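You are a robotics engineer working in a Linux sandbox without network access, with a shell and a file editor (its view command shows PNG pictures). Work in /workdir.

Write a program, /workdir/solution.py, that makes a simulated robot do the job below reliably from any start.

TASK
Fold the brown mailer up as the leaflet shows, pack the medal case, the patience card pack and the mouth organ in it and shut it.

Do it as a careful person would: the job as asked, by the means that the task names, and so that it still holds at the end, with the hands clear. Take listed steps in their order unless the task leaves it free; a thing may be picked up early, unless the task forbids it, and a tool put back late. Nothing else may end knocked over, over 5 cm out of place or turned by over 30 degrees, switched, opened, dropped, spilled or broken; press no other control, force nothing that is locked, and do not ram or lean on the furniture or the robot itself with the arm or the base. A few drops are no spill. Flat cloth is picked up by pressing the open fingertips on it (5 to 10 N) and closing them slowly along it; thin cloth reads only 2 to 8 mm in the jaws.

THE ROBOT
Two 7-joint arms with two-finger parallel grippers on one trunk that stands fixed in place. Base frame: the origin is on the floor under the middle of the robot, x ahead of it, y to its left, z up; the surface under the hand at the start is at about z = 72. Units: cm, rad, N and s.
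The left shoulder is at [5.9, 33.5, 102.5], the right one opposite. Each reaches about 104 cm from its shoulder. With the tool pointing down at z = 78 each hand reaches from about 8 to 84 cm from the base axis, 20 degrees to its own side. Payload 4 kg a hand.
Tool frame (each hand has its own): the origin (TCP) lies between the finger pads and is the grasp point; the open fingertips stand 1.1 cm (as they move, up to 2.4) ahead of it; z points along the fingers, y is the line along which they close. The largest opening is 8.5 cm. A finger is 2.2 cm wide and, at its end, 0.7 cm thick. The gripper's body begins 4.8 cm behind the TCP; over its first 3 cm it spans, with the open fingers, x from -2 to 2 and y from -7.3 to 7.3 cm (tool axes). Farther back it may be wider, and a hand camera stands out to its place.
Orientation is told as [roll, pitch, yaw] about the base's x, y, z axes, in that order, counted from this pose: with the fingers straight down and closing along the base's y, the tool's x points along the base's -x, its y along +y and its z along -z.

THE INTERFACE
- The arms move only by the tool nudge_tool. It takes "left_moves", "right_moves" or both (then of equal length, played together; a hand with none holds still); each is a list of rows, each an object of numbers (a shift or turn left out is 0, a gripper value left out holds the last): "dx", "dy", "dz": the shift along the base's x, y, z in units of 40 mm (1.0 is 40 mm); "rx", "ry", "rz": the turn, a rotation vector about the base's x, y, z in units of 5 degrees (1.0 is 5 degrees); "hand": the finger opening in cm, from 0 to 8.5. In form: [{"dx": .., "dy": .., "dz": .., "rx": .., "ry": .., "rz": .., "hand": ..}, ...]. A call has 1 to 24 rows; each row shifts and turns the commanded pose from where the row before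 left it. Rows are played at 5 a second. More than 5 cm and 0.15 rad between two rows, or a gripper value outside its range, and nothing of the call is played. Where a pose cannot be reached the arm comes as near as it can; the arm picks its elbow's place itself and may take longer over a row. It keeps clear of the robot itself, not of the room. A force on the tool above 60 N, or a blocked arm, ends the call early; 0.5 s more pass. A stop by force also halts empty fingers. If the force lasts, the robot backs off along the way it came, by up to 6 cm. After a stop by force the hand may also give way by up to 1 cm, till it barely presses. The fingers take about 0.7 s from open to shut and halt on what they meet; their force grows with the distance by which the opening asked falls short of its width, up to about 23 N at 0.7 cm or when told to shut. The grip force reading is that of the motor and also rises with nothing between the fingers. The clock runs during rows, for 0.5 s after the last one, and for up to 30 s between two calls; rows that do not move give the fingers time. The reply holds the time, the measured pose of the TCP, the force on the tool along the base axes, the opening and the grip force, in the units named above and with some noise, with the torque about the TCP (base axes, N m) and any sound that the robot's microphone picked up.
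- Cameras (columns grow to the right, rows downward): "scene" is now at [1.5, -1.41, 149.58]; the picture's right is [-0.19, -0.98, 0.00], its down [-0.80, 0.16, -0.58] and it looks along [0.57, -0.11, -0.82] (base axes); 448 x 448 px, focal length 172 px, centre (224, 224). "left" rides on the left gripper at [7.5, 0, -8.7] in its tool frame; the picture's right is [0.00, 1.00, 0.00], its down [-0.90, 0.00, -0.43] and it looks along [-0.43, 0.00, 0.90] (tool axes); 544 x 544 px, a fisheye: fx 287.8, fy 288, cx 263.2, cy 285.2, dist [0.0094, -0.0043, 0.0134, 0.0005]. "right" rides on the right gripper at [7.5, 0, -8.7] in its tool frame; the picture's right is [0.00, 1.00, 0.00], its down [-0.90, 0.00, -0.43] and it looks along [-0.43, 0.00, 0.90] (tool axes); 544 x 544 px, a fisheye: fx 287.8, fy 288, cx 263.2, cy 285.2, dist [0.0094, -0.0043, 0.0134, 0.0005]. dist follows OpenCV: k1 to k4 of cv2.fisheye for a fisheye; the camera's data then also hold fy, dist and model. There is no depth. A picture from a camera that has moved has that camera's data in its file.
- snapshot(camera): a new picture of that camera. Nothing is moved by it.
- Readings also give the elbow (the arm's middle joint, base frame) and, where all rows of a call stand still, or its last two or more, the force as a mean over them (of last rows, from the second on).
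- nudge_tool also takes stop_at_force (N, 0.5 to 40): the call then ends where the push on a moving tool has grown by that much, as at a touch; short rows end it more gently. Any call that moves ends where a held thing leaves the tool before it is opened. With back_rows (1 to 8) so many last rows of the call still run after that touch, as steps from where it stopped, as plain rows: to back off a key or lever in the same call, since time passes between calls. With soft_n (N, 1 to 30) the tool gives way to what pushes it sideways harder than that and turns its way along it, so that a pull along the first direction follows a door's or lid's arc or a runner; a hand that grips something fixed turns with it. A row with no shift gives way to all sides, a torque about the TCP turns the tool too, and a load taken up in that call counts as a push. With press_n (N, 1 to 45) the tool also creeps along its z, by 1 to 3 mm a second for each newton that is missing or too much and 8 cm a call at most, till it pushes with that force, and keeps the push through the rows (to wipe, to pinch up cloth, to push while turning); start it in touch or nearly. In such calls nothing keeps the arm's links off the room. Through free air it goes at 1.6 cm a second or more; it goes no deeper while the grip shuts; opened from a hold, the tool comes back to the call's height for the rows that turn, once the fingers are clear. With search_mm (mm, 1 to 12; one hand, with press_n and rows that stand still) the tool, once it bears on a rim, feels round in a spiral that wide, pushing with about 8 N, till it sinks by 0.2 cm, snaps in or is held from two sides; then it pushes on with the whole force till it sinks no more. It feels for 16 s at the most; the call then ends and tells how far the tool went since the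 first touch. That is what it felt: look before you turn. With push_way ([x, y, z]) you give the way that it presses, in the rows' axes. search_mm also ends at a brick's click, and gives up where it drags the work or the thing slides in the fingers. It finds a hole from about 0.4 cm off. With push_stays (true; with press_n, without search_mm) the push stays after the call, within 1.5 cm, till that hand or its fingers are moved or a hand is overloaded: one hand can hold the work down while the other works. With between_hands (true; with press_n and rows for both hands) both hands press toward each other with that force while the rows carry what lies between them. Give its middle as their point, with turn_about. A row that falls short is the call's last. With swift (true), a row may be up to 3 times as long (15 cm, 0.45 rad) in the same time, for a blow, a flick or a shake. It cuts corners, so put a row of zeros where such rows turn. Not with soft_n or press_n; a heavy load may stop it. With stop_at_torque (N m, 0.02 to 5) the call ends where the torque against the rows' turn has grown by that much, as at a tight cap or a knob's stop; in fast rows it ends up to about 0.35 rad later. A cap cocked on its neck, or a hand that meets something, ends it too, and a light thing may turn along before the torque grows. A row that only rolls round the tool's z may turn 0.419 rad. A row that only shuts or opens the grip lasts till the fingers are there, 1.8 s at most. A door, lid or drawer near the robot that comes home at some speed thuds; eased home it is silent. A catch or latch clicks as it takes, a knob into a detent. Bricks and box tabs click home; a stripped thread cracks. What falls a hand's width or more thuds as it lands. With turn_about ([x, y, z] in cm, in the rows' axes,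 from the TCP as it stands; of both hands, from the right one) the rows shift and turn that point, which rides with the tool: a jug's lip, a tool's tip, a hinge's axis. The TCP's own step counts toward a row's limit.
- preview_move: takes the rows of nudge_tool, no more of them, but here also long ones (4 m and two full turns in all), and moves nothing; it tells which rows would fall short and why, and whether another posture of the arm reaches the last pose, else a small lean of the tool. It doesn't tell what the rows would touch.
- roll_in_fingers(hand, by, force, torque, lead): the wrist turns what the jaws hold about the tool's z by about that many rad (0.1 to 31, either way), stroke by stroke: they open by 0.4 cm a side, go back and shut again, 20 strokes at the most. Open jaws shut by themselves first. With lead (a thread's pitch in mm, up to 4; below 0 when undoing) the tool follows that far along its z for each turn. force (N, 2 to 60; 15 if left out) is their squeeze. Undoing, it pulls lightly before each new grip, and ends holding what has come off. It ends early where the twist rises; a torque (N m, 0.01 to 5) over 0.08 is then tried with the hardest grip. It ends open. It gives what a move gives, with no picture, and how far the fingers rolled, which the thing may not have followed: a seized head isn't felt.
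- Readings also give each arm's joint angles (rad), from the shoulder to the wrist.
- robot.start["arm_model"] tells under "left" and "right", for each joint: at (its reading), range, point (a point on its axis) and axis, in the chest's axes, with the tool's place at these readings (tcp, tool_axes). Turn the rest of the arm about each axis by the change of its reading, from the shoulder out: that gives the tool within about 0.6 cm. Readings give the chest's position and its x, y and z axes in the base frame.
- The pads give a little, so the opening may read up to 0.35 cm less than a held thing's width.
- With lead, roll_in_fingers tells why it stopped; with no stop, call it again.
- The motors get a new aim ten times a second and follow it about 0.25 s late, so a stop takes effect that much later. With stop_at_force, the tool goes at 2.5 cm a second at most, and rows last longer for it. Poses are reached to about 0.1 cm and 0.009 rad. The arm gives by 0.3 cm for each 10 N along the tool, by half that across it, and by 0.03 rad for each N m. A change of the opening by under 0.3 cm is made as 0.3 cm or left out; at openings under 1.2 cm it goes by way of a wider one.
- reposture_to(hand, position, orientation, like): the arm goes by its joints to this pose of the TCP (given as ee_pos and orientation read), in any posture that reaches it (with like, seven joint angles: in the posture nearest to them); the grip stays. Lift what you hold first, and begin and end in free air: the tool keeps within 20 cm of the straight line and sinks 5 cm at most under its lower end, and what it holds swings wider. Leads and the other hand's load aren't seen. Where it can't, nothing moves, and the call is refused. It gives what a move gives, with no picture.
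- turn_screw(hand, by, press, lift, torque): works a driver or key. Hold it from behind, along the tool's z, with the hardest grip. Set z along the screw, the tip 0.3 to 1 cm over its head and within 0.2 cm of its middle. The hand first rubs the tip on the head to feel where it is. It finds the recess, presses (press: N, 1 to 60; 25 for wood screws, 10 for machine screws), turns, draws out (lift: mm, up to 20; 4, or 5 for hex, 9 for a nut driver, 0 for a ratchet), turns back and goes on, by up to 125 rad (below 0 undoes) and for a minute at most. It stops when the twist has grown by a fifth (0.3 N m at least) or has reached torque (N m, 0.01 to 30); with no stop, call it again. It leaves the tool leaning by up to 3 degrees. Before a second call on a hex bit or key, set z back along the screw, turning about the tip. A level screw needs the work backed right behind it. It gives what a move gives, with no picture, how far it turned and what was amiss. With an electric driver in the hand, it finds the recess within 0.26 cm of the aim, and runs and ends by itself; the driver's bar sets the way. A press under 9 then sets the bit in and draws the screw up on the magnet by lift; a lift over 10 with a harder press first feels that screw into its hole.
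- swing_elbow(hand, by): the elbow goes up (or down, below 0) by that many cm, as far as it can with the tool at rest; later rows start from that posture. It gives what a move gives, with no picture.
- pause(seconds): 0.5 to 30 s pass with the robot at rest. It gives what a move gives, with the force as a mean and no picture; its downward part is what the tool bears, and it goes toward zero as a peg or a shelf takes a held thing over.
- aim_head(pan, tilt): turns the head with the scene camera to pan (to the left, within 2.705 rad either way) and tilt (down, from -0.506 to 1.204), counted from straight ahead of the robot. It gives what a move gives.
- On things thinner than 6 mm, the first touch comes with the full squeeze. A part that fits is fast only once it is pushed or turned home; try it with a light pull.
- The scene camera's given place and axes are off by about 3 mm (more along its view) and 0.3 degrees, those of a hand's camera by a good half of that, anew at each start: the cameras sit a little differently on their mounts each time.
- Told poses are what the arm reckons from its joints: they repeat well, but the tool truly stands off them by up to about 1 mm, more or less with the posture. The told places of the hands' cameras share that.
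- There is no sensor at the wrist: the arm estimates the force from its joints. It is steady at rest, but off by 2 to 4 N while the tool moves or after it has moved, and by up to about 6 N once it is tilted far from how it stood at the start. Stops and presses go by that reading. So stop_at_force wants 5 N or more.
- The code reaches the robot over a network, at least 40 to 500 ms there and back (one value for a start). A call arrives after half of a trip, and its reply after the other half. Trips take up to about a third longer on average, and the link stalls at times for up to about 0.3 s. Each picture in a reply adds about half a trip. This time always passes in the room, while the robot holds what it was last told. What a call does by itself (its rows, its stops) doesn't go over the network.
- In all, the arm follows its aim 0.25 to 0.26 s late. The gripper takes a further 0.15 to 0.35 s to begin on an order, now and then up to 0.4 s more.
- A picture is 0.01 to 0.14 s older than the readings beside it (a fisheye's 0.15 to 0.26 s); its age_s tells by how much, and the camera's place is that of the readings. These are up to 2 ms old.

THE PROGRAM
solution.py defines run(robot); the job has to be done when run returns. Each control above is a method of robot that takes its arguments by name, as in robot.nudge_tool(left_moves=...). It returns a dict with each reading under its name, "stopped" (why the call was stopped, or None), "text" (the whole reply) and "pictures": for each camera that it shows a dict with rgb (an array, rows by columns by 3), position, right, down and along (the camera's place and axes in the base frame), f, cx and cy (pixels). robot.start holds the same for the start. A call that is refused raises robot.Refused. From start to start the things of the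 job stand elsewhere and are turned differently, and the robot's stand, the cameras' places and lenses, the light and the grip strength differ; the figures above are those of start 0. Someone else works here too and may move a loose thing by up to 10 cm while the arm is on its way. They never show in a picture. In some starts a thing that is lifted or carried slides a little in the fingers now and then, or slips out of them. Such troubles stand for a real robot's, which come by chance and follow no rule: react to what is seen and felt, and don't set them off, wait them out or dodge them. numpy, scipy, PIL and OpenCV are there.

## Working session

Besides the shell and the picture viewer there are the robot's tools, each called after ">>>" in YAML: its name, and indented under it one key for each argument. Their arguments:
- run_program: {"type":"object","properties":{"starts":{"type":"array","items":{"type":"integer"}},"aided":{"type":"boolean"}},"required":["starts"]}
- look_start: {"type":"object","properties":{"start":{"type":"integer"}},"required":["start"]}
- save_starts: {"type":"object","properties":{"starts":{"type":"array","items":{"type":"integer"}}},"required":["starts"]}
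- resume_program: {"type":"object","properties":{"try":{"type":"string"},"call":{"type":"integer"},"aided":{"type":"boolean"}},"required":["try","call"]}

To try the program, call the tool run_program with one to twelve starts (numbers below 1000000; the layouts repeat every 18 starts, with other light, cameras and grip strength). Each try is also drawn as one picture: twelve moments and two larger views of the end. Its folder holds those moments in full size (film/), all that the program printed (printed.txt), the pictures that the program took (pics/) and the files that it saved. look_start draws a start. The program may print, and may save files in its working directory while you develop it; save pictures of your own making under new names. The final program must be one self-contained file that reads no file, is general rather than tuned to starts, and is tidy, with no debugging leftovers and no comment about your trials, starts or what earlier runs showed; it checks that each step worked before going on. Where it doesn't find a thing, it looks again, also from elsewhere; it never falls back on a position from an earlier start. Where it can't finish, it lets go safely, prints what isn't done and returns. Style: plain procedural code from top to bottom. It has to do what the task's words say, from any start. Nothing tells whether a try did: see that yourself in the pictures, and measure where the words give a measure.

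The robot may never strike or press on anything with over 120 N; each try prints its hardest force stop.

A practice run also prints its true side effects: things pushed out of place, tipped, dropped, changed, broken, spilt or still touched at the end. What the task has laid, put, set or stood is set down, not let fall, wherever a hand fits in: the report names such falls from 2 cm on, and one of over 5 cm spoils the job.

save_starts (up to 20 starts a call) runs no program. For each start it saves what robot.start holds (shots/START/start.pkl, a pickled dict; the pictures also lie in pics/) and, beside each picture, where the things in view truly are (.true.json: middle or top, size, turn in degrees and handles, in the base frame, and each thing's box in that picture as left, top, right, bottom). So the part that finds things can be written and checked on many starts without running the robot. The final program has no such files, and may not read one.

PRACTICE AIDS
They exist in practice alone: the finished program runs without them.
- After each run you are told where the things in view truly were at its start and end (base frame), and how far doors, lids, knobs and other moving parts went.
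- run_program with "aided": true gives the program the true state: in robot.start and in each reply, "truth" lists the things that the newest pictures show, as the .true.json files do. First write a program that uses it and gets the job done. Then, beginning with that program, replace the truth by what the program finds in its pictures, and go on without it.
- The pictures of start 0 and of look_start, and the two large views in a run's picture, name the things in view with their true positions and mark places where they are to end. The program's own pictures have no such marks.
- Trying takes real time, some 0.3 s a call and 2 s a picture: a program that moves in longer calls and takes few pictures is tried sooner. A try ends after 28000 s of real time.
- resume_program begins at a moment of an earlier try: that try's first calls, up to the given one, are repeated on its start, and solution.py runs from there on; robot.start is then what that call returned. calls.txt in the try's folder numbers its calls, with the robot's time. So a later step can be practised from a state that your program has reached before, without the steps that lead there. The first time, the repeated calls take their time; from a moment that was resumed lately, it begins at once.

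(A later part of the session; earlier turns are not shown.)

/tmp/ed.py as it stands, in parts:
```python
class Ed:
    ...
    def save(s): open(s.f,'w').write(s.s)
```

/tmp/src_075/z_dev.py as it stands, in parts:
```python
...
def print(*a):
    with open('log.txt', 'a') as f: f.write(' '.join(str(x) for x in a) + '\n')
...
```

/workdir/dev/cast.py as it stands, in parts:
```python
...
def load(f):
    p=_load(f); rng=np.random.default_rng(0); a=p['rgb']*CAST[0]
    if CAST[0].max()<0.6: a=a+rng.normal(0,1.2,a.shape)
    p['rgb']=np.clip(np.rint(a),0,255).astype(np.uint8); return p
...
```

View /tmp/a.png

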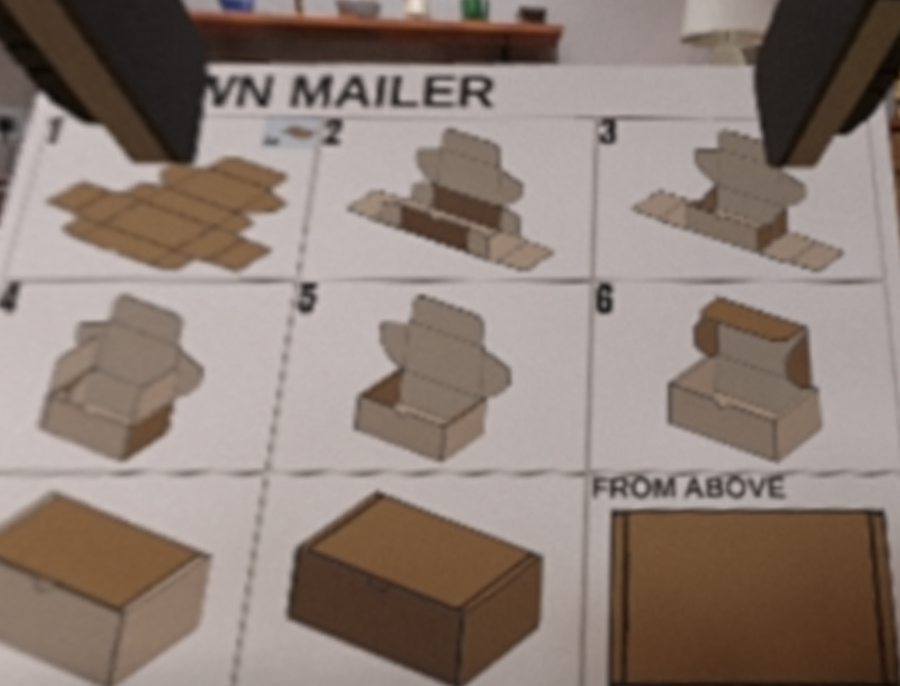

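>>> run_program:
  starts: [90,91,92,93,94,95,96,97,98,99,100,101]

```text
start 90: the program ran to its end; ended at 639 s after 295 calls; force stops 0; side effects: none; picture: runs/081_start90/film.png
truly, at the start (base frame, cm): brown mailer middle [55.8, 19.7, 72.1], turned -115.0 degrees; medal case middle [66.9, -11.5, 74.0], turned -7.0 degrees; brown mailer inside top [56.1, 19.5, 72.3], turned -115.0 degrees; patience card pack middle [65.9, -21.3, 74.0], turned -21.0 degrees; mouth organ middle [63.6, -30.5, 74.1], turned -5.0 degrees; brown mailer front wall middle [47.1, 23.8, 72.1], turned to 0.0 degrees (shut 90.0, open 0.0); brown mailer right front ear middle [42.1, 12.7, 72.1], turned to -0.0 degrees (shut 90.0, open 0.0); brown mailer right outer wall middle [50.0, 7.5, 72.1], turned to -0.0 degrees (shut 90.0, open 0.0); brown mailer left front ear middle [52.4, 34.7, 72.1], turned to -0.0 degrees (shut 90.0, open 0.0); brown mailer back wall middle [64.4, 15.6, 72.1], turned to -0.0 degrees (shut 90.0, open 0.0); brown mailer left outer wall middle [61.5, 31.9, 72.1], turned to -0.0 degrees (shut 90.0, open 0.0); brown mailer right wall top middle [48.3, 3.9, 72.1], turned to 0.0 degrees (shut 90.0, open 0.0); brown mailer right back ear middle [59.1, 4.7, 72.1], turned to 0.0 degrees (shut 90.0, open 0.0); yellow job board middle [65.4, -21.2, 72.6], turned -11.0 degrees; brown mailer left wall top middle [63.2, 35.5, 72.1], turned to 0.0 degrees (shut 90.0, open 0.0); brown mailer left back ear middle [69.4, 26.7, 72.1], turned to 0.0 degrees (shut 90.0, open 0.0)
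truly, at the end (base frame, cm): brown mailer left wall top middle [49.1, 29.6, 79.5], turned to 86.9 degrees (shut 90.0, open 0.0); brown mailer left outer wall middle [49.1, 30.0, 75.8], turned to 89.6 degrees (shut 90.0, open 0.0); brown mailer lid middle [49.3, 20.1, 79.2], turned to 91.3 degrees (shut 90.0, open 0.0); brown mailer front wall middle [43.3, 20.0, 75.8], turned to 89.3 degrees (shut 90.0, open 0.0); brown mailer right wall top middle [49.4, 10.6, 79.5], turned to 86.0 degrees (shut 90.0, open 0.0); brown mailer right inner wall middle [49.4, 11.0, 75.9], turned to 93.4 degrees (shut 90.0, open 0.0); brown mailer right outer wall middle [49.4, 10.3, 75.8], turned to 89.6 degrees (shut 90.0, open 0.0); yellow job board middle [65.4, -21.2, 72.6], turned -11.0 degrees
truly, parts that move: brown mailer front wall turns from 90 (shut) to 0 (open) degrees: 0 at the start, 0 to 157 on the way, 89.3 at the end; brown mailer right front ear turns from 90 (shut) to 0 (open) degrees: -0 at the start, -63.9 to 148 on the way, 89.5 at the end; brown mailer right outer wall turns from 90 (shut) to 0 (open) degrees: -0 at the start, -0 to 90 on the way, 89.6 at the end; brown mailer left front ear turns from 90 (shut) to 0 (open) degrees: -0 at the start, -63.9 to 148.4 on the way, 89.5 at the end; brown mailer back wall turns from 90 (shut) to 0 (open) degrees: -0 at the start, -0 to 134.3 on the way, 91 at the end; brown mailer left outer wall turns from 90 (shut) to 0 (open) degrees: -0 at the start, -0.1 to 90 on the way, 89.6 at the end; brown mailer right wall top turns from 90 (shut) to 0 (open) degrees: 0 at the start, 0 to 98.8 on the way, 86 at the end; brown mailer right back ear turns from 90 (shut) to 0 (open) degrees: 0 at the start, -0.2 to 148.3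 on the way, 89.5 at the end
The mailer is folded, packed and shut.

start 91: the program ran to its end; ended at 718 s after 293 calls; force stops 0; side effects: none; picture: runs/081_start91/film.png
truly, at the start (base frame, cm): brown mailer middle [60.1, 22.2, 72.1], turned -80.0 degrees; medal case middle [70.7, -26.1, 74.0], turned -113.0 degrees; brown mailer inside top [60.5, 22.2, 72.3], turned -80.0 degrees; patience card pack middle [61.6, -22.4, 74.0], turned -127.0 degrees; mouth organ middle [53.4, -17.6, 74.1], turned -111.0 degrees; yellow job board middle [61.8, -22.0, 72.6], turned -117.0 degrees; brown mailer front wall middle [50.7, 20.5, 72.1], turned to 0.0 degrees (shut 90.0, open 0.0); brown mailer right front ear middle [52.9, 8.6, 72.1], turned to -0.0 degrees (shut 90.0, open 0.0); brown mailer left front ear middle [48.7, 32.5, 72.1], turned to -0.0 degrees (shut 90.0, open 0.0); brown mailer right outer wall middle [62.4, 8.9, 72.1], turned to -0.0 degrees (shut 90.0, open 0.0); brown mailer left outer wall middle [57.7, 35.4, 72.1], turned to -0.0 degrees (shut 90.0, open 0.0); brown mailer right inner wall middle [63.8, 1.1, 72.1], turned to 0.0 degrees (shut 90.0, open 0.0); brown mailer back wall middle [69.5, 23.8, 72.1], turned to -0.0 degrees (shut 90.0, open 0.0); brown mailer right wall top middle [63.1, 4.9, 72.1], turned to 0.0 degrees (shut 90.0, open 0.0); brown mailer left wall top middle [57.0, 39.4, 72.1], turned to 0.0 degrees (shut 90.0, open 0.0); brown mailer right back ear middle [71.5, 11.8, 72.1], turned to 0.0 degrees (shut 90.0, open 0.0)
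truly, at the end (base frame, cm): brown mailer left wall top middle [49.2, 29.6, 79.5], turned to 89.2 degrees (shut 90.0, open 0.0); brown mailer left outer wall middle [49.2, 29.9, 75.8], turned to 89.6 degrees (shut 90.0, open 0.0); brown mailer left lid wing middle [49.3, 28.6, 76.5], turned to 93.8 degrees (shut 90.0, open 0.0); brown mailer lid middle [49.2, 20.1, 79.2], turned to 91.3 degrees (shut 90.0, open 0.0); brown mailer front wall middle [43.3, 20.1, 75.8], turned to 89.3 degrees (shut 90.0, open 0.0); brown mailer back wall middle [55.1, 20.1, 75.8], turned to 91.0 degrees (shut 90.0, open 0.0); brown mailer right wall top middle [49.3, 10.6, 79.5], turned to 87.2 degrees (shut 90.0, open 0.0); brown mailer right inner wall middle [49.3, 10.9, 75.9], turned to 92.2 degrees (shut 90.0, open 0.0); brown mailer right outer wall middle [49.3, 10.2, 75.8], turned to 89.6 degrees (shut 90.0, open 0.0); yellow job board middle [61.8, -22.0, 72.6], turned -117.0 degrees
truly, parts that move: brown mailer front wall turns from 90 (shut) to 0 (open) degrees: 0 at the start, 0 to 157.8 on the way, 89.3 at the end; brown mailer right front ear turns from 90 (shut) to 0 (open) degrees: -0 at the start, -66.7 to 146.5 on the way, 89.5 at the end; brown mailer left front ear turns from 90 (shut) to 0 (open) degrees: -0 at the start, -66.7 to 147.9 on the way, 89.5 at the end; brown mailer right outer wall turns from 90 (shut) to 0 (open) degrees: -0 at the start, -0 to 90 on the way, 89.6 at the end; brown mailer left outer wall turns from 90 (shut) to 0 (open) degrees: -0 at the start, -0.1 to 90 on the way, 89.6 at the end; brown mailer right inner wall turns from 90 (shut) to 0 (open) degrees: 0 at the start, 0 to 107.4 on the way, 92.2 at the end; brown mailer back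 wall turns from 90 (shut) to 0 (open) degrees: -0 at the start, -0 to 134.4 on the way, 91 at the end; brown mailer right wall top turns from 90 (shut) to 0 (open) degrees: 0 at the start, 0 to 98.6 on the way, 87.2 at the end
The mailer is folded, packed and shut.

start 92: the program ran to its end; ended at 655 s after 294 calls; force stops 0; side effects: none; picture: runs/081_start92/film.png
truly, at the start (base frame, cm): brown mailer middle [56.1, 18.8, 72.1], turned -73.0 degrees; medal case middle [69.9, -18.7, 74.0], turned -53.0 degrees; brown mailer inside top [56.4, 18.9, 72.3], turned -73.0 degrees; patience card pack middle [62.2, -24.8, 74.0], turned -67.0 degrees; mouth organ middle [54.0, -29.6, 74.1], turned -51.0 degrees; brown mailer front wall middle [47.0, 16.0, 72.1], turned to 0.0 degrees (shut 90.0, open 0.0); yellow job board middle [61.9, -24.4, 72.6], turned -57.0 degrees; brown mailer right front ear middle [50.7, 4.4, 72.1], turned to -0.0 degrees (shut 90.0, open 0.0); brown mailer right outer wall middle [60.1, 5.9, 72.1], turned to -0.0 degrees (shut 90.0, open 0.0); brown mailer left front ear middle [43.5, 27.6, 72.1], turned to -0.0 degrees (shut 90.0, open 0.0); brown mailer back wall middle [65.2, 21.7, 72.1], turned to -0.0 degrees (shut 90.0, open 0.0); brown mailer left outer wall middle [52.0, 31.7, 72.1], turned to -0.0 degrees (shut 90.0, open 0.0); brown mailer right wall top middle [61.3, 2.1, 72.1], turned to 0.0 degrees (shut 90.0, open 0.0); brown mailer right back ear middle [68.7, 10.0, 72.1], turned to 0.0 degrees (shut 90.0, open 0.0); brown mailer left wall top middle [50.9, 35.5, 72.1], turned to 0.0 degrees (shut 90.0, open 0.0); brown mailer left back ear middle [61.4, 33.2, 72.1], turned to 0.0 degrees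 (shut 90.0, open 0.0)
truly, at the end (base frame, cm): brown mailer left wall top middle [48.5, 29.4, 79.5], turned to 89.3 degrees (shut 90.0, open 0.0); brown mailer left outer wall middle [48.5, 29.8, 75.8], turned to 89.6 degrees (shut 90.0, open 0.0); brown mailer left lid wing middle [48.7, 28.5, 76.5], turned to 93.1 degrees (shut 90.0, open 0.0); brown mailer lid middle [48.6, 19.9, 79.3], turned to 90.9 degrees (shut 90.0, open 0.0); brown mailer front wall middle [42.6, 19.9, 75.8], turned to 89.3 degrees (shut 90.0, open 0.0); brown mailer back wall middle [54.4, 19.9, 75.8], turned to 91.0 degrees (shut 90.0, open 0.0); brown mailer right wall top middle [48.5, 10.4, 79.5], turned to 87.0 degrees (shut 90.0, open 0.0); brown mailer right inner wall middle [48.5, 10.8, 75.9], turned to 92.5 degrees (shut 90.0, open 0.0); brown mailer right outer wall middle [48.5, 10.1, 75.8], turned to 89.6 degrees (shut 90.0, open 0.0); yellow job board middle [61.9, -24.4, 72.6], turned -57.0 degrees
truly, parts that move: brown mailer front wall turns from 90 (shut) to 0 (open) degrees: 0 at the start, 0 to 155.5 on the way, 89.3 at the end; brown mailer right front ear turns from 90 (shut) to 0 (open) degrees: -0 at the start, -59 to 148 on the way, 89.5 at the end; brown mailer right outer wall turns from 90 (shut) to 0 (open) degrees: -0 at the start, -0 to 90 on the way, 89.6 at the end; brown mailer left front ear turns from 90 (shut) to 0 (open) degrees: -0 at the start, -59 to 149.2 on the way, 89.5 at the end; brown mailer back wall turns from 90 (shut) to 0 (open) degrees: -0 at the start, -0 to 134.3 on the way, 91 at the end; brown mailer left outer wall turns from 90 (shut) to 0 (open) degrees: -0 at the start, -0.1 to 90 on the way, 89.6 at the end; brown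 mailer right wall top turns from 90 (shut) to 0 (open) degrees: 0 at the start, 0 to 98.8 on the way, 87 at the end; brown mailer right back ear turns from 90 (shut) to 0 (open) degrees: 0 at the start, -0.3 to 146 on the way, 89.5 at the end
The mailer is folded, packed and shut.

start 93: the program ran to its end; ended at 755 s after 333 calls; force stops 0; side effects: none; picture: runs/081_start93/film.png
truly, at the start (base frame, cm): brown mailer middle [62.5, 30.2, 72.1], turned -104.0 degrees; medal case middle [65.9, -10.9, 74.0], turned 66.0 degrees; brown mailer inside top [62.9, 30.1, 72.3], turned -104.0 degrees; patience card pack middle [75.0, -14.7, 74.0], turned 52.0 degrees; mouth organ middle [83.2, -19.5, 74.1], turned 68.0 degrees; brown mailer front wall middle [53.3, 32.4, 72.1], turned to 0.0 degrees (shut 90.0, open 0.0); brown mailer left front ear middle [56.2, 44.2, 72.1], turned to -0.0 degrees (shut 90.0, open 0.0); brown mailer left outer wall middle [65.7, 43.3, 72.1], turned to -0.0 degrees (shut 90.0, open 0.0); brown mailer left wall top middle [66.6, 47.2, 72.1], turned to 0.0 degrees (shut 90.0, open 0.0); brown mailer right front ear middle [50.5, 20.6, 72.1], turned to -0.0 degrees (shut 90.0, open 0.0); brown mailer left inner wall middle [67.5, 51.0, 72.1], turned to 0.0 degrees (shut 90.0, open 0.0); brown mailer back wall middle [71.8, 28.0, 72.1], turned to -0.0 degrees (shut 90.0, open 0.0); brown mailer left back ear middle [74.5, 39.8, 72.1], turned to 0.0 degrees (shut 90.0, open 0.0); brown mailer right outer wall middle [59.4, 17.1, 72.1], turned to -0.0 degrees (shut 90.0, open 0.0); brown mailer right wall top middle [58.4, 13.2, 72.1], turned to 0.0 degrees (shut 90.0, open 0.0); yellow job board middle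 [74.8, -15.1, 72.6], turned 62.0 degrees
truly, at the end (base frame, cm): brown mailer left wall top middle [48.0, 29.8, 79.5], turned to 87.8 degrees (shut 90.0, open 0.0); brown mailer left outer wall middle [48.0, 30.1, 75.8], turned to 89.6 degrees (shut 90.0, open 0.0); brown mailer lid middle [48.2, 20.3, 79.2], turned to 91.3 degrees (shut 90.0, open 0.0); brown mailer front wall middle [42.2, 20.2, 75.8], turned to 89.2 degrees (shut 90.0, open 0.0); brown mailer back wall middle [54.0, 20.4, 75.8], turned to 91.0 degrees (shut 90.0, open 0.0); brown mailer right wall top middle [48.3, 10.8, 79.5], turned to 90.3 degrees (shut 90.0, open 0.0); brown mailer right inner wall middle [48.3, 11.2, 75.9], turned to 89.1 degrees (shut 90.0, open 0.0); brown mailer right outer wall middle [48.3, 10.4, 75.8], turned to 89.6 degrees (shut 90.0, open 0.0); yellow job board middle [74.8, -15.1, 72.6], turned 62.0 degrees
truly, parts that move: brown mailer front wall turns from 90 (shut) to 0 (open) degrees: 0 at the start, 0 to 156.4 on the way, 89.2 at the end; brown mailer left front ear turns from 90 (shut) to 0 (open) degrees: -0 at the start, -62 to 146.1 on the way, 89.5 at the end; brown mailer left outer wall turns from 90 (shut) to 0 (open) degrees: -0 at the start, -0.1 to 90.1 on the way, 89.6 at the end; brown mailer left wall top turns from 90 (shut) to 0 (open) degrees: 0 at the start, 0 to 98.8 on the way, 87.8 at the end; brown mailer right front ear turns from 90 (shut) to 0 (open) degrees: -0 at the start, -62 to 147.7 on the way, 89.5 at the end; brown mailer left inner wall turns from 90 (shut) to 0 (open) degrees: 0 at the start, 0 to 107.2 on the way, 91.6 at the end; brown mailer back wall turns from 90 (shut) to 0 (open) degrees: -0 at the start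, -0 to 134.6 on the way, 91 at the end; brown mailer left back ear turns from 90 (shut) to 0 (open) degrees: 0 at the start, -0.6 to 143.4 on the way, 89.5 at the end
Try 1 failed: the mouth organ has slipped from the fingers.
The mailer is folded, packed and shut.

start 94: the program ran to its end; ended at 764 s after 302 calls; force stops 0; side effects: none; picture: runs/081_start94/film.png
truly, at the start (base frame, cm): brown mailer middle [59.3, 19.5, 72.1], turned -110.0 degrees; medal case middle [62.9, -16.1, 74.0], turned 38.0 degrees; brown mailer inside top [59.6, 19.4, 72.3], turned -110.0 degrees; patience card pack middle [69.1, -23.7, 74.0], turned 24.0 degrees; mouth organ middle [74.0, -31.9, 74.1], turned 40.0 degrees; yellow job board middle [68.7, -24.0, 72.6], turned 34.0 degrees; brown mailer front wall middle [50.3, 22.7, 72.1], turned to 0.0 degrees (shut 90.0, open 0.0); brown mailer right inner wall middle [52.0, -0.6, 72.1], turned to 0.0 degrees (shut 90.0, open 0.0); brown mailer right front ear middle [46.3, 11.3, 72.1], turned to -0.0 degrees (shut 90.0, open 0.0); brown mailer right wall top middle [53.4, 3.1, 72.1], turned to 0.0 degrees (shut 90.0, open 0.0); brown mailer left front ear middle [54.5, 34.1, 72.1], turned to -0.0 degrees (shut 90.0, open 0.0); brown mailer right outer wall middle [54.7, 6.8, 72.1], turned to -0.0 degrees (shut 90.0, open 0.0); brown mailer left outer wall middle [63.8, 32.2, 72.1], turned to -0.0 degrees (shut 90.0, open 0.0); brown mailer back wall middle [68.3, 16.3, 72.1], turned to -0.0 degrees (shut 90.0, open 0.0); brown mailer right back ear middle [64.0, 4.9, 72.1], turned to 0.0 degrees (shut 90.0, open 0.0); brown mailer left wall top middle [65.2, 36.0, 72.1], turned to 0.0 degrees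 (shut 90.0, open 0.0)
truly, at the end (base frame, cm): brown mailer left wall top middle [49.2, 29.8, 79.5], turned to 88.7 degrees (shut 90.0, open 0.0); brown mailer left outer wall middle [49.2, 30.1, 75.8], turned to 89.6 degrees (shut 90.0, open 0.0); brown mailer left lid wing middle [49.4, 28.8, 76.5], turned to 92.1 degrees (shut 90.0, open 0.0); brown mailer lid middle [49.5, 20.2, 79.2], turned to 91.3 degrees (shut 90.0, open 0.0); brown mailer front wall middle [43.5, 20.1, 75.8], turned to 89.3 degrees (shut 90.0, open 0.0); brown mailer right wall top middle [49.7, 10.7, 79.5], turned to 85.0 degrees (shut 90.0, open 0.0); brown mailer right inner wall middle [49.7, 11.1, 75.9], turned to 94.4 degrees (shut 90.0, open 0.0); brown mailer right outer wall middle [49.7, 10.4, 75.8], turned to 89.6 degrees (shut 90.0, open 0.0); yellow job board middle [68.7, -24.0, 72.6], turned 34.0 degrees
truly, parts that move: brown mailer front wall turns from 90 (shut) to 0 (open) degrees: 0 at the start, 0 to 157.2 on the way, 89.3 at the end; brown mailer right inner wall turns from 90 (shut) to 0 (open) degrees: 0 at the start, 0 to 109.7 on the way, 94.4 at the end; brown mailer right front ear turns from 90 (shut) to 0 (open) degrees: -0 at the start, -64.6 to 145.9 on the way, 89.5 at the end; brown mailer right wall top turns from 90 (shut) to 0 (open) degrees: 0 at the start, 0 to 98.9 on the way, 85 at the end; brown mailer left front ear turns from 90 (shut) to 0 (open) degrees: -0 at the start, -64.6 to 147.8 on the way, 89.5 at the end; brown mailer right outer wall turns from 90 (shut) to 0 (open) degrees: -0 at the start, -0 to 90 on the way, 89.6 at the end; brown mailer left outer wall turns from 90 (shut) to 0 (open) degrees: -0 at the start, -0.1 to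 90.3 on the way, 89.6 at the end; brown mailer back wall turns from 90 (shut) to 0 (open) degrees: -0 at the start, -0 to 134.4 on the way, 91 at the end
The mailer is folded, packed and shut.

start 95: the program ran to its end; ended at 718 s after 314 calls; force stops 0; side effects: none; picture: runs/081_start95/film.png
truly, at the start (base frame, cm): brown mailer middle [54.1, 14.7, 72.1], turned -62.0 degrees; medal case middle [66.9, -33.2, 74.0], turned 130.0 degrees; brown mailer inside top [54.4, 14.9, 72.3], turned -62.0 degrees; patience card pack middle [74.3, -26.7, 74.0], turned 116.0 degrees; mouth organ middle [82.2, -21.4, 74.1], turned 132.0 degrees; brown mailer front wall middle [45.7, 10.1, 72.1], turned to 0.0 degrees (shut 90.0, open 0.0); brown mailer left front ear middle [40.0, 20.9, 72.1], turned to -0.0 degrees (shut 90.0, open 0.0); brown mailer left outer wall middle [47.6, 26.5, 72.1], turned to -0.0 degrees (shut 90.0, open 0.0); brown mailer right front ear middle [51.6, -0.5, 72.1], turned to -0.0 degrees (shut 90.0, open 0.0); brown mailer left wall top middle [45.7, 30.1, 72.1], turned to 0.0 degrees (shut 90.0, open 0.0); brown mailer right outer wall middle [60.5, 2.8, 72.1], turned to -0.0 degrees (shut 90.0, open 0.0); brown mailer back wall middle [62.5, 19.2, 72.1], turned to -0.0 degrees (shut 90.0, open 0.0); brown mailer left inner wall middle [43.9, 33.5, 72.1], turned to 0.0 degrees (shut 90.0, open 0.0); brown mailer left back ear middle [56.6, 29.8, 72.1], turned to 0.0 degrees (shut 90.0, open 0.0); brown mailer right wall top middle [62.4, -0.7, 72.1], turned to 0.0 degrees (shut 90.0, open 0.0); brown mailer right back ear middle [68.1, 8.5, 72.1], turned to 0.0 degrees (shut 90.0, open 0.0)
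truly, at the end (base frame, cm): brown mailer left wall top middle [48.9, 29.8, 79.5], turned to 89.5 degrees (shut 90.0, open 0.0); brown mailer left outer wall middle [48.9, 30.1, 75.8], turned to 89.6 degrees (shut 90.0, open 0.0); brown mailer left lid wing middle [49.1, 28.8, 76.5], turned to 94.2 degrees (shut 90.0, open 0.0); brown mailer lid middle [49.0, 20.3, 79.2], turned to 91.3 degrees (shut 90.0, open 0.0); brown mailer front wall middle [43.1, 20.2, 75.8], turned to 89.3 degrees (shut 90.0, open 0.0); brown mailer back wall middle [54.8, 20.3, 75.8], turned to 91.0 degrees (shut 90.0, open 0.0); brown mailer right wall top middle [49.1, 10.7, 79.5], turned to 86.7 degrees (shut 90.0, open 0.0); brown mailer right inner wall middle [49.1, 11.1, 75.9], turned to 92.7 degrees (shut 90.0, open 0.0); brown mailer right outer wall middle [49.1, 10.4, 75.8], turned to 89.6 degrees (shut 90.0, open 0.0); yellow job board middle [74.6, -27.1, 72.6], turned 126.0 degrees
truly, parts that move: brown mailer front wall turns from 90 (shut) to 0 (open) degrees: 0 at the start, 0 to 159 on the way, 89.3 at the end; brown mailer left front ear turns from 90 (shut) to 0 (open) degrees: -0 at the start, -70.5 to 146.1 on the way, 89.5 at the end; brown mailer left outer wall turns from 90 (shut) to 0 (open) degrees: -0 at the start, -0.1 to 90.1 on the way, 89.6 at the end; brown mailer right front ear turns from 90 (shut) to 0 (open) degrees: -0 at the start, -70.5 to 149.7 on the way, 89.5 at the end; brown mailer left wall top turns from 90 (shut) to 0 (open) degrees: 0 at the start, 0 to 98.7 on the way, 89.5 at the end; brown mailer right outer wall turns from 90 (shut) to 0 (open) degrees: -0 at the start, -0 to 90.2 on the way, 89.6 at the end; brown mailer back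 wall turns from 90 (shut) to 0 (open) degrees: -0 at the start, -0 to 134.5 on the way, 91 at the end; brown mailer left inner wall turns from 90 (shut) to 0 (open) degrees: 0 at the start, 0 to 108 on the way, 90 at the end
The mailer is folded, packed and shut.

start 96: the program ran to its end; ended at 698 s after 335 calls; force stops 0; side effects: none; picture: runs/081_start96/film.png
truly, at the start (base frame, cm): brown mailer middle [56.1, 18.3, 72.1], turned -53.0 degrees; medal case middle [59.3, -23.3, 74.0], turned 93.0 degrees; brown mailer inside top [56.4, 18.6, 72.3], turned -53.0 degrees; patience card pack middle [69.2, -22.6, 74.0], turned 79.0 degrees; mouth organ middle [78.6, -23.4, 74.1], turned 95.0 degrees; brown mailer front wall middle [48.5, 12.6, 72.1], turned to 0.0 degrees (shut 90.0, open 0.0); brown mailer left outer wall middle [48.0, 29.1, 72.1], turned to -0.0 degrees (shut 90.0, open 0.0); brown mailer left front ear middle [41.3, 22.4, 72.1], turned to -0.0 degrees (shut 90.0, open 0.0); brown mailer left wall top middle [45.6, 32.3, 72.1], turned to 0.0 degrees (shut 90.0, open 0.0); brown mailer back wall middle [63.8, 24.1, 72.1], turned to -0.0 degrees (shut 90.0, open 0.0); brown mailer left back ear middle [56.4, 33.7, 72.1], turned to 0.0 degrees (shut 90.0, open 0.0); yellow job board middle [69.1, -23.1, 72.6], turned 89.0 degrees; brown mailer left inner wall middle [43.3, 35.5, 72.1], turned to 0.0 degrees (shut 90.0, open 0.0); brown mailer right front ear middle [55.8, 3.0, 72.1], turned to -0.0 degrees (shut 90.0, open 0.0); brown mailer right outer wall middle [64.2, 7.5, 72.1], turned to -0.0 degrees (shut 90.0, open 0.0); brown mailer right back ear middle [70.9, 14.3, 72.1], turned to 0.0 degrees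 (shut 90.0, open 0.0)
truly, at the end (base frame, cm): brown mailer left wall top middle [49.3, 29.7, 79.5], turned to 87.0 degrees (shut 90.0, open 0.0); brown mailer left outer wall middle [49.3, 30.0, 75.8], turned to 89.6 degrees (shut 90.0, open 0.0); brown mailer lid middle [49.3, 20.2, 79.2], turned to 91.3 degrees (shut 90.0, open 0.0); brown mailer front wall middle [43.3, 20.2, 75.8], turned to 89.3 degrees (shut 90.0, open 0.0); brown mailer right wall top middle [49.3, 10.7, 79.5], turned to 86.7 degrees (shut 90.0, open 0.0); brown mailer right inner wall middle [49.3, 11.1, 75.9], turned to 92.7 degrees (shut 90.0, open 0.0); brown mailer right outer wall middle [49.3, 10.3, 75.8], turned to 89.6 degrees (shut 90.0, open 0.0); yellow job board middle [69.1, -23.1, 72.6], turned 89.0 degrees
truly, parts that move: brown mailer front wall turns from 90 (shut) to 0 (open) degrees: 0 at the start, 0 to 158.2 on the way, 89.3 at the end; brown mailer left outer wall turns from 90 (shut) to 0 (open) degrees: -0 at the start, -0.1 to 90 on the way, 89.6 at the end; brown mailer left front ear turns from 90 (shut) to 0 (open) degrees: -0 at the start, -68 to 146.7 on the way, 89.5 at the end; brown mailer left wall top turns from 90 (shut) to 0 (open) degrees: 0 at the start, 0 to 98.6 on the way, 87 at the end; brown mailer back wall turns from 90 (shut) to 0 (open) degrees: -0 at the start, -0 to 134.4 on the way, 91 at the end; brown mailer left back ear turns from 90 (shut) to 0 (open) degrees: 0 at the start, -0.4 to 138.7 on the way, 89.5 at the end; brown mailer left inner wall turns from 90 (shut) to 0 (open) degrees: 0 at the start, 0 to 109 on the way, 92.5 at the end; brown mailer right front ear turns from 90 (shut) to 0 (open) degrees: -0 at the start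, -68 to 147.2 on the way, 89.5 at the end
Try 1 failed: the mouth organ has slipped from the fingers.
The mailer is folded, packed and shut.

start 97: the program ran to its end; ended at 723 s after 334 calls; force stops 0; side effects: none; picture: runs/081_start97/film.png
truly, at the start (base frame, cm): brown mailer middle [57.0, 35.9, 72.1], turned -101.0 degrees; medal case middle [65.7, -0.3, 74.0], turned 3.0 degrees; brown mailer inside top [57.4, 35.9, 72.3], turned -101.0 degrees; patience card pack middle [66.5, -10.1, 74.0], turned -11.0 degrees; mouth organ middle [65.9, -19.6, 74.1], turned 5.0 degrees; yellow job board middle [66.0, -10.1, 72.6], turned -1.0 degrees; brown mailer front wall middle [47.7, 37.7, 72.1], turned to 0.0 degrees (shut 90.0, open 0.0); brown mailer right front ear middle [45.5, 25.7, 72.1], turned to -0.0 degrees (shut 90.0, open 0.0); brown mailer right inner wall middle [53.1, 14.9, 72.1], turned to 0.0 degrees (shut 90.0, open 0.0); brown mailer right outer wall middle [54.6, 22.7, 72.1], turned to -0.0 degrees (shut 90.0, open 0.0); brown mailer right wall top middle [53.8, 18.8, 72.1], turned to 0.0 degrees (shut 90.0, open 0.0); brown mailer left front ear middle [50.0, 49.6, 72.1], turned to -0.0 degrees (shut 90.0, open 0.0); brown mailer right back ear middle [64.1, 22.3, 72.1], turned to 0.0 degrees (shut 90.0, open 0.0); brown mailer back wall middle [66.4, 34.2, 72.1], turned to -0.0 degrees (shut 90.0, open 0.0); brown mailer left outer wall middle [59.5, 49.2, 72.1], turned to -0.0 degrees (shut 90.0, open 0.0); brown mailer left wall top middle [60.2, 53.1, 72.1], turned to 0.0 degrees (shut 90.0, open 0.0)
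truly, at the end (base frame, cm): brown mailer left wall top middle [48.7, 29.5, 79.5], turned to 89.0 degrees (shut 90.0, open 0.0); brown mailer left outer wall middle [48.7, 29.8, 75.8], turned to 89.6 degrees (shut 90.0, open 0.0); brown mailer left lid wing middle [48.8, 28.5, 76.5], turned to 93.6 degrees (shut 90.0, open 0.0); brown mailer lid middle [48.7, 19.9, 79.2], turned to 91.3 degrees (shut 90.0, open 0.0); brown mailer front wall middle [42.7, 19.9, 75.8], turned to 89.3 degrees (shut 90.0, open 0.0); brown mailer right wall top middle [48.7, 10.4, 79.5], turned to 88.1 degrees (shut 90.0, open 0.0); brown mailer right inner wall middle [48.7, 10.8, 75.9], turned to 91.3 degrees (shut 90.0, open 0.0); brown mailer right outer wall middle [48.7, 10.1, 75.8], turned to 89.6 degrees (shut 90.0, open 0.0); yellow job board middle [66.0, -10.1, 72.6], turned -1.0 degrees
truly, parts that move: brown mailer front wall turns from 90 (shut) to 0 (open) degrees: 0 at the start, 0 to 156.1 on the way, 89.3 at the end; brown mailer right front ear turns from 90 (shut) to 0 (open) degrees: -0 at the start, -61.3 to 150 on the way, 89.5 at the end; brown mailer right inner wall turns from 90 (shut) to 0 (open) degrees: 0 at the start, 0 to 109.4 on the way, 91.3 at the end; brown mailer right outer wall turns from 90 (shut) to 0 (open) degrees: -0 at the start, -0 to 90 on the way, 89.6 at the end; brown mailer right wall top turns from 90 (shut) to 0 (open) degrees: 0 at the start, 0 to 98.4 on the way, 88.1 at the end; brown mailer left front ear turns from 90 (shut) to 0 (open) degrees: -0 at the start, -61.3 to 145.8 on the way, 89.5 at the end; brown mailer right back ear turns from 90 (shut) to 0 (open) degrees: 0 at the start, -0.5 to 149.5 on the way, 89.5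 at the end; brown mailer back wall turns from 90 (shut) to 0 (open) degrees: -0 at the start, -0 to 134.6 on the way, 91 at the end
The mailer is folded, packed and shut.

start 98: the program ran to its end; ended at 594 s after 294 calls; force stops 0; side effects: none; picture: runs/081_start98/film.png
truly, at the start (base frame, cm): brown mailer middle [52.2, 16.7, 72.1], turned -113.0 degrees; medal case middle [55.5, -25.0, 74.0], turned 106.0 degrees; brown mailer inside top [52.5, 16.5, 72.3], turned -113.0 degrees; patience card pack middle [64.9, -22.1, 74.0], turned 92.0 degrees; mouth organ middle [74.3, -20.6, 74.1], turned 108.0 degrees; brown mailer left outer wall middle [57.5, 29.1, 72.1], turned to -0.0 degrees (shut 90.0, open 0.0); brown mailer left wall top middle [59.1, 32.7, 72.1], turned to 0.0 degrees (shut 90.0, open 0.0); brown mailer left back ear middle [65.6, 24.1, 72.1], turned to 0.0 degrees (shut 90.0, open 0.0); brown mailer left front ear middle [48.3, 31.5, 72.1], turned to -0.0 degrees (shut 90.0, open 0.0); brown mailer left inner wall middle [60.6, 36.3, 72.1], turned to 0.0 degrees (shut 90.0, open 0.0); brown mailer back wall middle [60.9, 12.9, 72.1], turned to -0.0 degrees (shut 90.0, open 0.0); brown mailer front wall middle [43.4, 20.4, 72.1], turned to 0.0 degrees (shut 90.0, open 0.0); brown mailer left lid wing middle [74.1, 19.7, 72.1], turned to 0.0 degrees (shut 90.0, open 0.0); brown mailer lid middle [69.6, 9.2, 72.1], turned to -0.0 degrees (shut 90.0, open 0.0); brown mailer right outer wall middle [46.8, 4.2, 72.1], turned to -0.0 degrees (shut 90.0, open 0.0); brown mailer right back ear middle [56.0, 1.8, 72.1], turned to 0.0 degrees (shut 90.0, open 0.0)
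truly, at the end (base frame, cm): brown mailer left wall top middle [48.7, 29.7, 79.5], turned to 83.8 degrees (shut 90.0, open 0.0); brown mailer left outer wall middle [48.7, 30.1, 75.8], turned to 89.7 degrees (shut 90.0, open 0.0); brown mailer left lid wing middle [48.8, 28.8, 76.6], turned to 92.5 degrees (shut 90.0, open 0.0); brown mailer left inner wall middle [48.7, 29.3, 75.9], turned to 95.6 degrees (shut 90.0, open 0.0); brown mailer lid middle [49.0, 20.2, 79.3], turned to 90.6 degrees (shut 90.0, open 0.0); brown mailer front wall middle [43.0, 20.0, 75.8], turned to 89.3 degrees (shut 90.0, open 0.0); brown mailer back wall middle [54.8, 20.4, 75.8], turned to 91.0 degrees (shut 90.0, open 0.0); brown mailer right wall top middle [49.2, 10.7, 79.5], turned to 85.3 degrees (shut 90.0, open 0.0); brown mailer right inner wall middle [49.2, 11.1, 75.9], turned to 94.2 degrees (shut 90.0, open 0.0); brown mailer right outer wall middle [49.3, 10.4, 75.8], turned to 89.6 degrees (shut 90.0, open 0.0); yellow job board middle [65.0, -22.6, 72.6], turned 102.0 degrees
truly, parts that move: brown mailer left outer wall turns from 90 (shut) to 0 (open) degrees: -0 at the start, -0.1 to 90.1 on the way, 89.7 at the end; brown mailer left wall top turns from 90 (shut) to 0 (open) degrees: 0 at the start, 0 to 98.8 on the way, 83.8 at the end; brown mailer left back ear turns from 90 (shut) to 0 (open) degrees: 0 at the start, -0.3 to 143.7 on the way, 89.5 at the end; brown mailer left front ear turns from 90 (shut) to 0 (open) degrees: -0 at the start, -67 to 146.9 on the way, 89.5 at the end; brown mailer left inner wall turns from 90 (shut) to 0 (open) degrees: 0 at the start, 0 to 110.1 on the way, 95.6 at the end; brown mailer back wall turns from 90 (shut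) to 0 (open) degrees: -0 at the start, -0 to 134.5 on the way, 91 at the end; brown mailer front wall turns from 90 (shut) to 0 (open) degrees: 0 at the start, 0 to 158 on the way, 89.3 at the end; brown mailer left lid wing turns from 90 (shut) to 0 (open) degrees: 0 at the start, -0.1 to 160 on the way, 92.5 at the end
The mailer is folded, packed and shut.

start 99: the program ran to its end; ended at 743 s after 315 calls; force stops 0; side effects: none; picture: runs/081_start99/film.png
truly, at the start (base frame, cm): brown mailer middle [56.6, 16.0, 72.1], turned -105.0 degrees; medal case middle [61.2, -18.1, 74.0], turned 77.0 degrees; brown mailer inside top [57.0, 15.9, 72.3], turned -105.0 degrees; patience card pack middle [70.9, -20.2, 74.0], turned 63.0 degrees; mouth organ middle [79.8, -23.5, 74.1], turned 79.0 degrees; brown mailer front wall middle [47.4, 18.4, 72.1], turned to 0.0 degrees (shut 90.0, open 0.0); brown mailer left front ear middle [50.6, 30.1, 72.1], turned to -0.0 degrees (shut 90.0, open 0.0); brown mailer right front ear middle [44.4, 6.6, 72.1], turned to -0.0 degrees (shut 90.0, open 0.0); brown mailer left outer wall middle [60.0, 29.0, 72.1], turned to -0.0 degrees (shut 90.0, open 0.0); brown mailer right outer wall middle [53.1, 2.9, 72.1], turned to -0.0 degrees (shut 90.0, open 0.0); brown mailer back wall middle [65.8, 13.5, 72.1], turned to -0.0 degrees (shut 90.0, open 0.0); brown mailer right inner wall middle [51.1, -4.7, 72.1], turned to 0.0 degrees (shut 90.0, open 0.0); brown mailer left wall top middle [61.1, 32.9, 72.1], turned to 0.0 degrees (shut 90.0, open 0.0); brown mailer right wall top middle [52.1, -0.9, 72.1], turned to 0.0 degrees (shut 90.0, open 0.0); brown mailer left back ear middle [68.8,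 25.3, 72.1], turned to 0.0 degrees (shut 90.0, open 0.0); yellow job board middle [70.7, -20.7, 72.6], turned 73.0 degrees
truly, at the end (base frame, cm): brown mailer left wall top middle [48.4, 29.8, 79.5], turned to 87.9 degrees (shut 90.0, open 0.0); brown mailer left outer wall middle [48.4, 30.1, 75.8], turned to 89.6 degrees (shut 90.0, open 0.0); brown mailer left lid wing middle [48.5, 28.8, 76.5], turned to 94.9 degrees (shut 90.0, open 0.0); brown mailer lid middle [48.5, 20.3, 79.2], turned to 91.2 degrees (shut 90.0, open 0.0); brown mailer front wall middle [42.5, 20.2, 75.8], turned to 89.3 degrees (shut 90.0, open 0.0); brown mailer right wall top middle [48.5, 10.8, 79.5], turned to 86.2 degrees (shut 90.0, open 0.0); brown mailer right inner wall middle [48.5, 11.1, 75.9], turned to 93.3 degrees (shut 90.0, open 0.0); brown mailer right outer wall middle [48.5, 10.4, 75.8], turned to 89.6 degrees (shut 90.0, open 0.0); yellow job board middle [70.7, -20.7, 72.6], turned 73.0 degrees
truly, parts that move: brown mailer front wall turns from 90 (shut) to 0 (open) degrees: 0 at the start, 0 to 157.2 on the way, 89.3 at the end; brown mailer left front ear turns from 90 (shut) to 0 (open) degrees: -0 at the start, -64.8 to 143.5 on the way, 89.5 at the end; brown mailer right front ear turns from 90 (shut) to 0 (open) degrees: -0 at the start, -64.8 to 147.8 on the way, 89.5 at the end; brown mailer left outer wall turns from 90 (shut) to 0 (open) degrees: -0 at the start, -0.1 to 90 on the way, 89.6 at the end; brown mailer right outer wall turns from 90 (shut) to 0 (open) degrees: -0 at the start, -0 to 90 on the way, 89.6 at the end; brown mailer back wall turns from 90 (shut) to 0 (open) degrees: -0 at the start, -0 to 134.4 on the way, 91 at the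 end; brown mailer right inner wall turns from 90 (shut) to 0 (open) degrees: 0 at the start, 0 to 111.6 on the way, 93.3 at the end; brown mailer left wall top turns from 90 (shut) to 0 (open) degrees: 0 at the start, 0 to 98.4 on the way, 87.9 at the end
The mailer is folded, packed and shut.

start 100: the program ran to its end; ended at 628 s after 301 calls; force stops 0; side effects: none; picture: runs/081_start100/film.png
truly, at the start (base frame, cm): brown mailer middle [57.8, 9.6, 72.1], turned -71.0 degrees; medal case middle [61.2, -31.9, 74.0], turned 115.0 degrees; brown mailer inside top [58.2, 9.7, 72.3], turned -71.0 degrees; patience card pack middle [70.0, -27.6, 74.0], turned 101.0 degrees; mouth organ middle [79.1, -24.7, 74.1], turned 117.0 degrees; brown mailer left outer wall middle [53.5, 22.3, 72.1], turned to -0.0 degrees (shut 90.0, open 0.0); brown mailer left front ear middle [45.0, 18.0, 72.1], turned to -0.0 degrees (shut 90.0, open 0.0); brown mailer front wall middle [48.8, 6.5, 72.1], turned to 0.0 degrees (shut 90.0, open 0.0); brown mailer left wall top middle [52.2, 26.1, 72.1], turned to 0.0 degrees (shut 90.0, open 0.0); brown mailer left back ear middle [62.8, 24.1, 72.1], turned to 0.0 degrees (shut 90.0, open 0.0); brown mailer back wall middle [66.9, 12.6, 72.1], turned to -0.0 degrees (shut 90.0, open 0.0); brown mailer left inner wall middle [50.9, 29.8, 72.1], turned to 0.0 degrees (shut 90.0, open 0.0); brown mailer right front ear middle [52.9, -5.0, 72.1], turned to -0.0 degrees (shut 90.0, open 0.0); brown mailer right outer wall middle [62.2, -3.2, 72.1], turned to -0.0 degrees (shut 90.0, open 0.0); brown mailer right back ear middle [70.7, 1.1, 72.1], turned to 0.0 degrees (shut 90.0, open 0.0); brown mailer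 left lid wing middle [72.1, 26.5, 72.1], turned to 0.0 degrees (shut 90.0, open 0.0)
truly, at the end (base frame, cm): brown mailer left wall top middle [49.4, 29.7, 79.5], turned to 86.6 degrees (shut 90.0, open 0.0); brown mailer left outer wall middle [49.4, 30.1, 75.8], turned to 89.6 degrees (shut 90.0, open 0.0); brown mailer left lid wing middle [49.5, 28.7, 76.5], turned to 94.7 degrees (shut 90.0, open 0.0); brown mailer lid middle [49.3, 20.2, 79.2], turned to 91.3 degrees (shut 90.0, open 0.0); brown mailer front wall middle [43.3, 20.3, 75.8], turned to 89.3 degrees (shut 90.0, open 0.0); brown mailer right wall top middle [49.1, 10.7, 79.5], turned to 85.3 degrees (shut 90.0, open 0.0); brown mailer right inner wall middle [49.1, 11.1, 75.9], turned to 94.1 degrees (shut 90.0, open 0.0); brown mailer right outer wall middle [49.1, 10.4, 75.8], turned to 89.6 degrees (shut 90.0, open 0.0); yellow job board middle [70.2, -28.1, 72.6], turned 111.0 degrees
truly, parts that move: brown mailer left outer wall turns from 90 (shut) to 0 (open) degrees: -0 at the start, -0.1 to 90 on the way, 89.6 at the end; brown mailer left front ear turns from 90 (shut) to 0 (open) degrees: -0 at the start, -65.8 to 147 on the way, 89.5 at the end; brown mailer front wall turns from 90 (shut) to 0 (open) degrees: 0 at the start, 0 to 157.5 on the way, 89.3 at the end; brown mailer left wall top turns from 90 (shut) to 0 (open) degrees: 0 at the start, 0 to 98.8 on the way, 86.6 at the end; brown mailer left back ear turns from 90 (shut) to 0 (open) degrees: 0 at the start, -0.5 to 142.7 on the way, 89.5 at the end; brown mailer back wall turns from 90 (shut) to 0 (open) degrees: -0 at the start, -0 to 134.5 on the way, 91 at the end; brown mailer left inner wall turns from 90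 (shut) to 0 (open) degrees: 0 at the start, 0 to 110.7 on the way, 92.8 at the end; brown mailer right front ear turns from 90 (shut) to 0 (open) degrees: -0 at the start, -65.8 to 147.9 on the way, 89.5 at the end
The mailer is folded, packed and shut.

start 101: the program ran to its end; ended at 665 s after 294 calls; force stops 0; side effects: none; picture: runs/081_start101/film.png
truly, at the start (base frame, cm): brown mailer middle [59.6, 22.3, 72.1], turned -76.0 degrees; medal case middle [50.8, -24.0, 74.0], turned 66.0 degrees; brown mailer inside top [60.0, 22.4, 72.3], turned -76.0 degrees; patience card pack middle [59.8, -27.9, 74.0], turned 52.0 degrees; mouth organ middle [67.9, -32.9, 74.1], turned 68.0 degrees; brown mailer front wall middle [50.4, 20.0, 72.1], turned to 0.0 degrees (shut 90.0, open 0.0); brown mailer right front ear middle [53.4, 8.2, 72.1], turned to -0.0 degrees (shut 90.0, open 0.0); brown mailer right outer wall middle [62.9, 9.2, 72.1], turned to -0.0 degrees (shut 90.0, open 0.0); brown mailer right wall top middle [63.9, 5.3, 72.1], turned to 0.0 degrees (shut 90.0, open 0.0); yellow job board middle [59.6, -28.3, 72.6], turned 62.0 degrees; brown mailer left front ear middle [47.5, 31.8, 72.1], turned to -0.0 degrees (shut 90.0, open 0.0); brown mailer right inner wall middle [64.8, 1.5, 72.1], turned to 0.0 degrees (shut 90.0, open 0.0); brown mailer back wall middle [68.9, 24.6, 72.1], turned to -0.0 degrees (shut 90.0, open 0.0); brown mailer right back ear middle [71.7, 12.8, 72.1], turned to 0.0 degrees (shut 90.0, open 0.0); brown mailer left outer wall middle [56.3, 35.4, 72.1], turned to -0.0 degrees (shut 90.0, open 0.0); brown mailer left wall top middle [55.4, 39.3, 72.1], turned to 0.0 degrees (shut 90.0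, open 0.0)
truly, at the end (base frame, cm): brown mailer left wall top middle [49.1, 29.5, 79.5], turned to 86.8 degrees (shut 90.0, open 0.0); brown mailer left outer wall middle [49.1, 29.9, 75.8], turned to 89.6 degrees (shut 90.0, open 0.0); brown mailer lid middle [49.0, 20.0, 79.2], turned to 91.3 degrees (shut 90.0, open 0.0); brown mailer front wall middle [43.1, 20.0, 75.8], turned to 89.3 degrees (shut 90.0, open 0.0); brown mailer right wall top middle [48.9, 10.5, 79.5], turned to 85.5 degrees (shut 90.0, open 0.0); brown mailer right inner wall middle [48.9, 10.9, 75.9], turned to 93.9 degrees (shut 90.0, open 0.0); brown mailer right outer wall middle [48.9, 10.1, 75.8], turned to 89.6 degrees (shut 90.0, open 0.0); yellow job board middle [59.6, -28.3, 72.6], turned 62.0 degrees
truly, parts that move: brown mailer front wall turns from 90 (shut) to 0 (open) degrees: 0 at the start, 0 to 158.2 on the way, 89.3 at the end; brown mailer right front ear turns from 90 (shut) to 0 (open) degrees: -0 at the start, -67.7 to 151.9 on the way, 89.5 at the end; brown mailer right outer wall turns from 90 (shut) to 0 (open) degrees: -0 at the start, -0 to 90.2 on the way, 89.6 at the end; brown mailer right wall top turns from 90 (shut) to 0 (open) degrees: 0 at the start, 0 to 99.3 on the way, 85.5 at the end; brown mailer left front ear turns from 90 (shut) to 0 (open) degrees: -0 at the start, -67.7 to 148.6 on the way, 89.5 at the end; brown mailer right inner wall turns from 90 (shut) to 0 (open) degrees: 0 at the start, 0 to 104.5 on the way, 93.9 at the end; brown mailer back wall turns from 90 (shut) to 0 (open) degrees: -0 at the start, -0 to 134.6 on the way, 91 at the end; brown mailer right back ear turns from 90 (shut) to 0 (open) degrees: 0 at the start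, -0.5 to 145.2 on the way, 89.5 at the end
The mailer is folded, packed and shut.
```

```bash
cd /workdir; python3 dev/verify.py 081; python3 - <<'E'
from PIL import Image
a=Image.open('/tmp/in_081.png'); a=a.resize((1000,750),Image.LANCZOS); a.save('/tmp/in_081.png')
b=Image.open('/tmp/end_081.png'); b=b.resize((1000,930),Image.LANCZOS); b.save('/tmp/end_081.png')
import glob,json,os
for d in sorted(glob.glob('runs/081_*')):
    fs=sorted(glob.glob(d+'/pics/*_right.json')); s=''
    for f in fs:
        n=int(f[-14:-11]); j=json.load(open(f)); p=j['position']
        if os.path.exists(f'{d}/pics/{n-1:03d}_left.json') or n==0: continue
        s+=' |V' if p[2]>108 else f' ({p[0]:.0f},{p[1]:.0f})' if p[2]>92.5 else '.'
    print(d[9:],s)
E
cmp solution.py dev/final_076.py && echo same; grep -nE "open\(|truth|import |print\(" solution.py; grep -n "#" solution.py | grep -v -- "-----" | cut -c1-140
```

```text
start100  |V (62,-34).. |V (70,-25).. |V (79,-28)..
start101  |V (52,-22).. |V (61,-26).. |V (69,-31)..
start90  |V (70,-12).. |V (68,-22).. |V (66,-31)..
start91  |V (72,-24).. |V (63,-20).. |V (54,-15)..
start92  |V (72,-21).. |V (63,-27).. |V (56,-32)..
start93  |V (67,-8).. |V (77,-13).. |V (82,-16).. |V (58,-9)..
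start94  (42,9) |V (65,-14).. |V (72,-23).. |V (76,-30)..
start95  |V (69,-35). |V (70,-33) |V (69,-34).. |V (76,-29).. |V (83,-25)..
start96  |V (59,-20).. |V (69,-20). |V (61,-18).. |V (76,-20).. |V (74,-19)..
start97  |V (68,0).. |V (69,-10).. |V (68,-19)..
start98  |V (55,-23).. |V (65,-20).. |V (75,-23)..
start99  |V (62,-15).. |V (72,-18).. |V (78,-20) (79,-9) (73,-21).. (40,-25)
same
8:import re
9:from contextlib import suppress
11:import cv2
12:import numpy as np
13:from scipy.ndimage import maximum_filter
14:from scipy.spatial.transform import Rotation
1212:            print(f'Try {tried + 1} failed: {trouble}.')
1241:        print('The mailer is folded, packed and shut.')
1243:        print(f"Stopped: {trouble}. Not done: {', '.join(step[0] for step in steps)}.")
23:# What is known as the job goes on: the last reply, each hand's pose, the mailer's place and the angles of its
24:# creases, the x of the table's edge, the colours of wood and card, and what the hands have hold of.
62:# A hand's pose q is x, y, z of the TCP, its lean about x and about y, and its spin about the fingers.
451:# Colours are ranges of log(red / green) and log(green / blue). They count from those of the table's wood,
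452:# or for a thing in the mailer, from those of the card.
```

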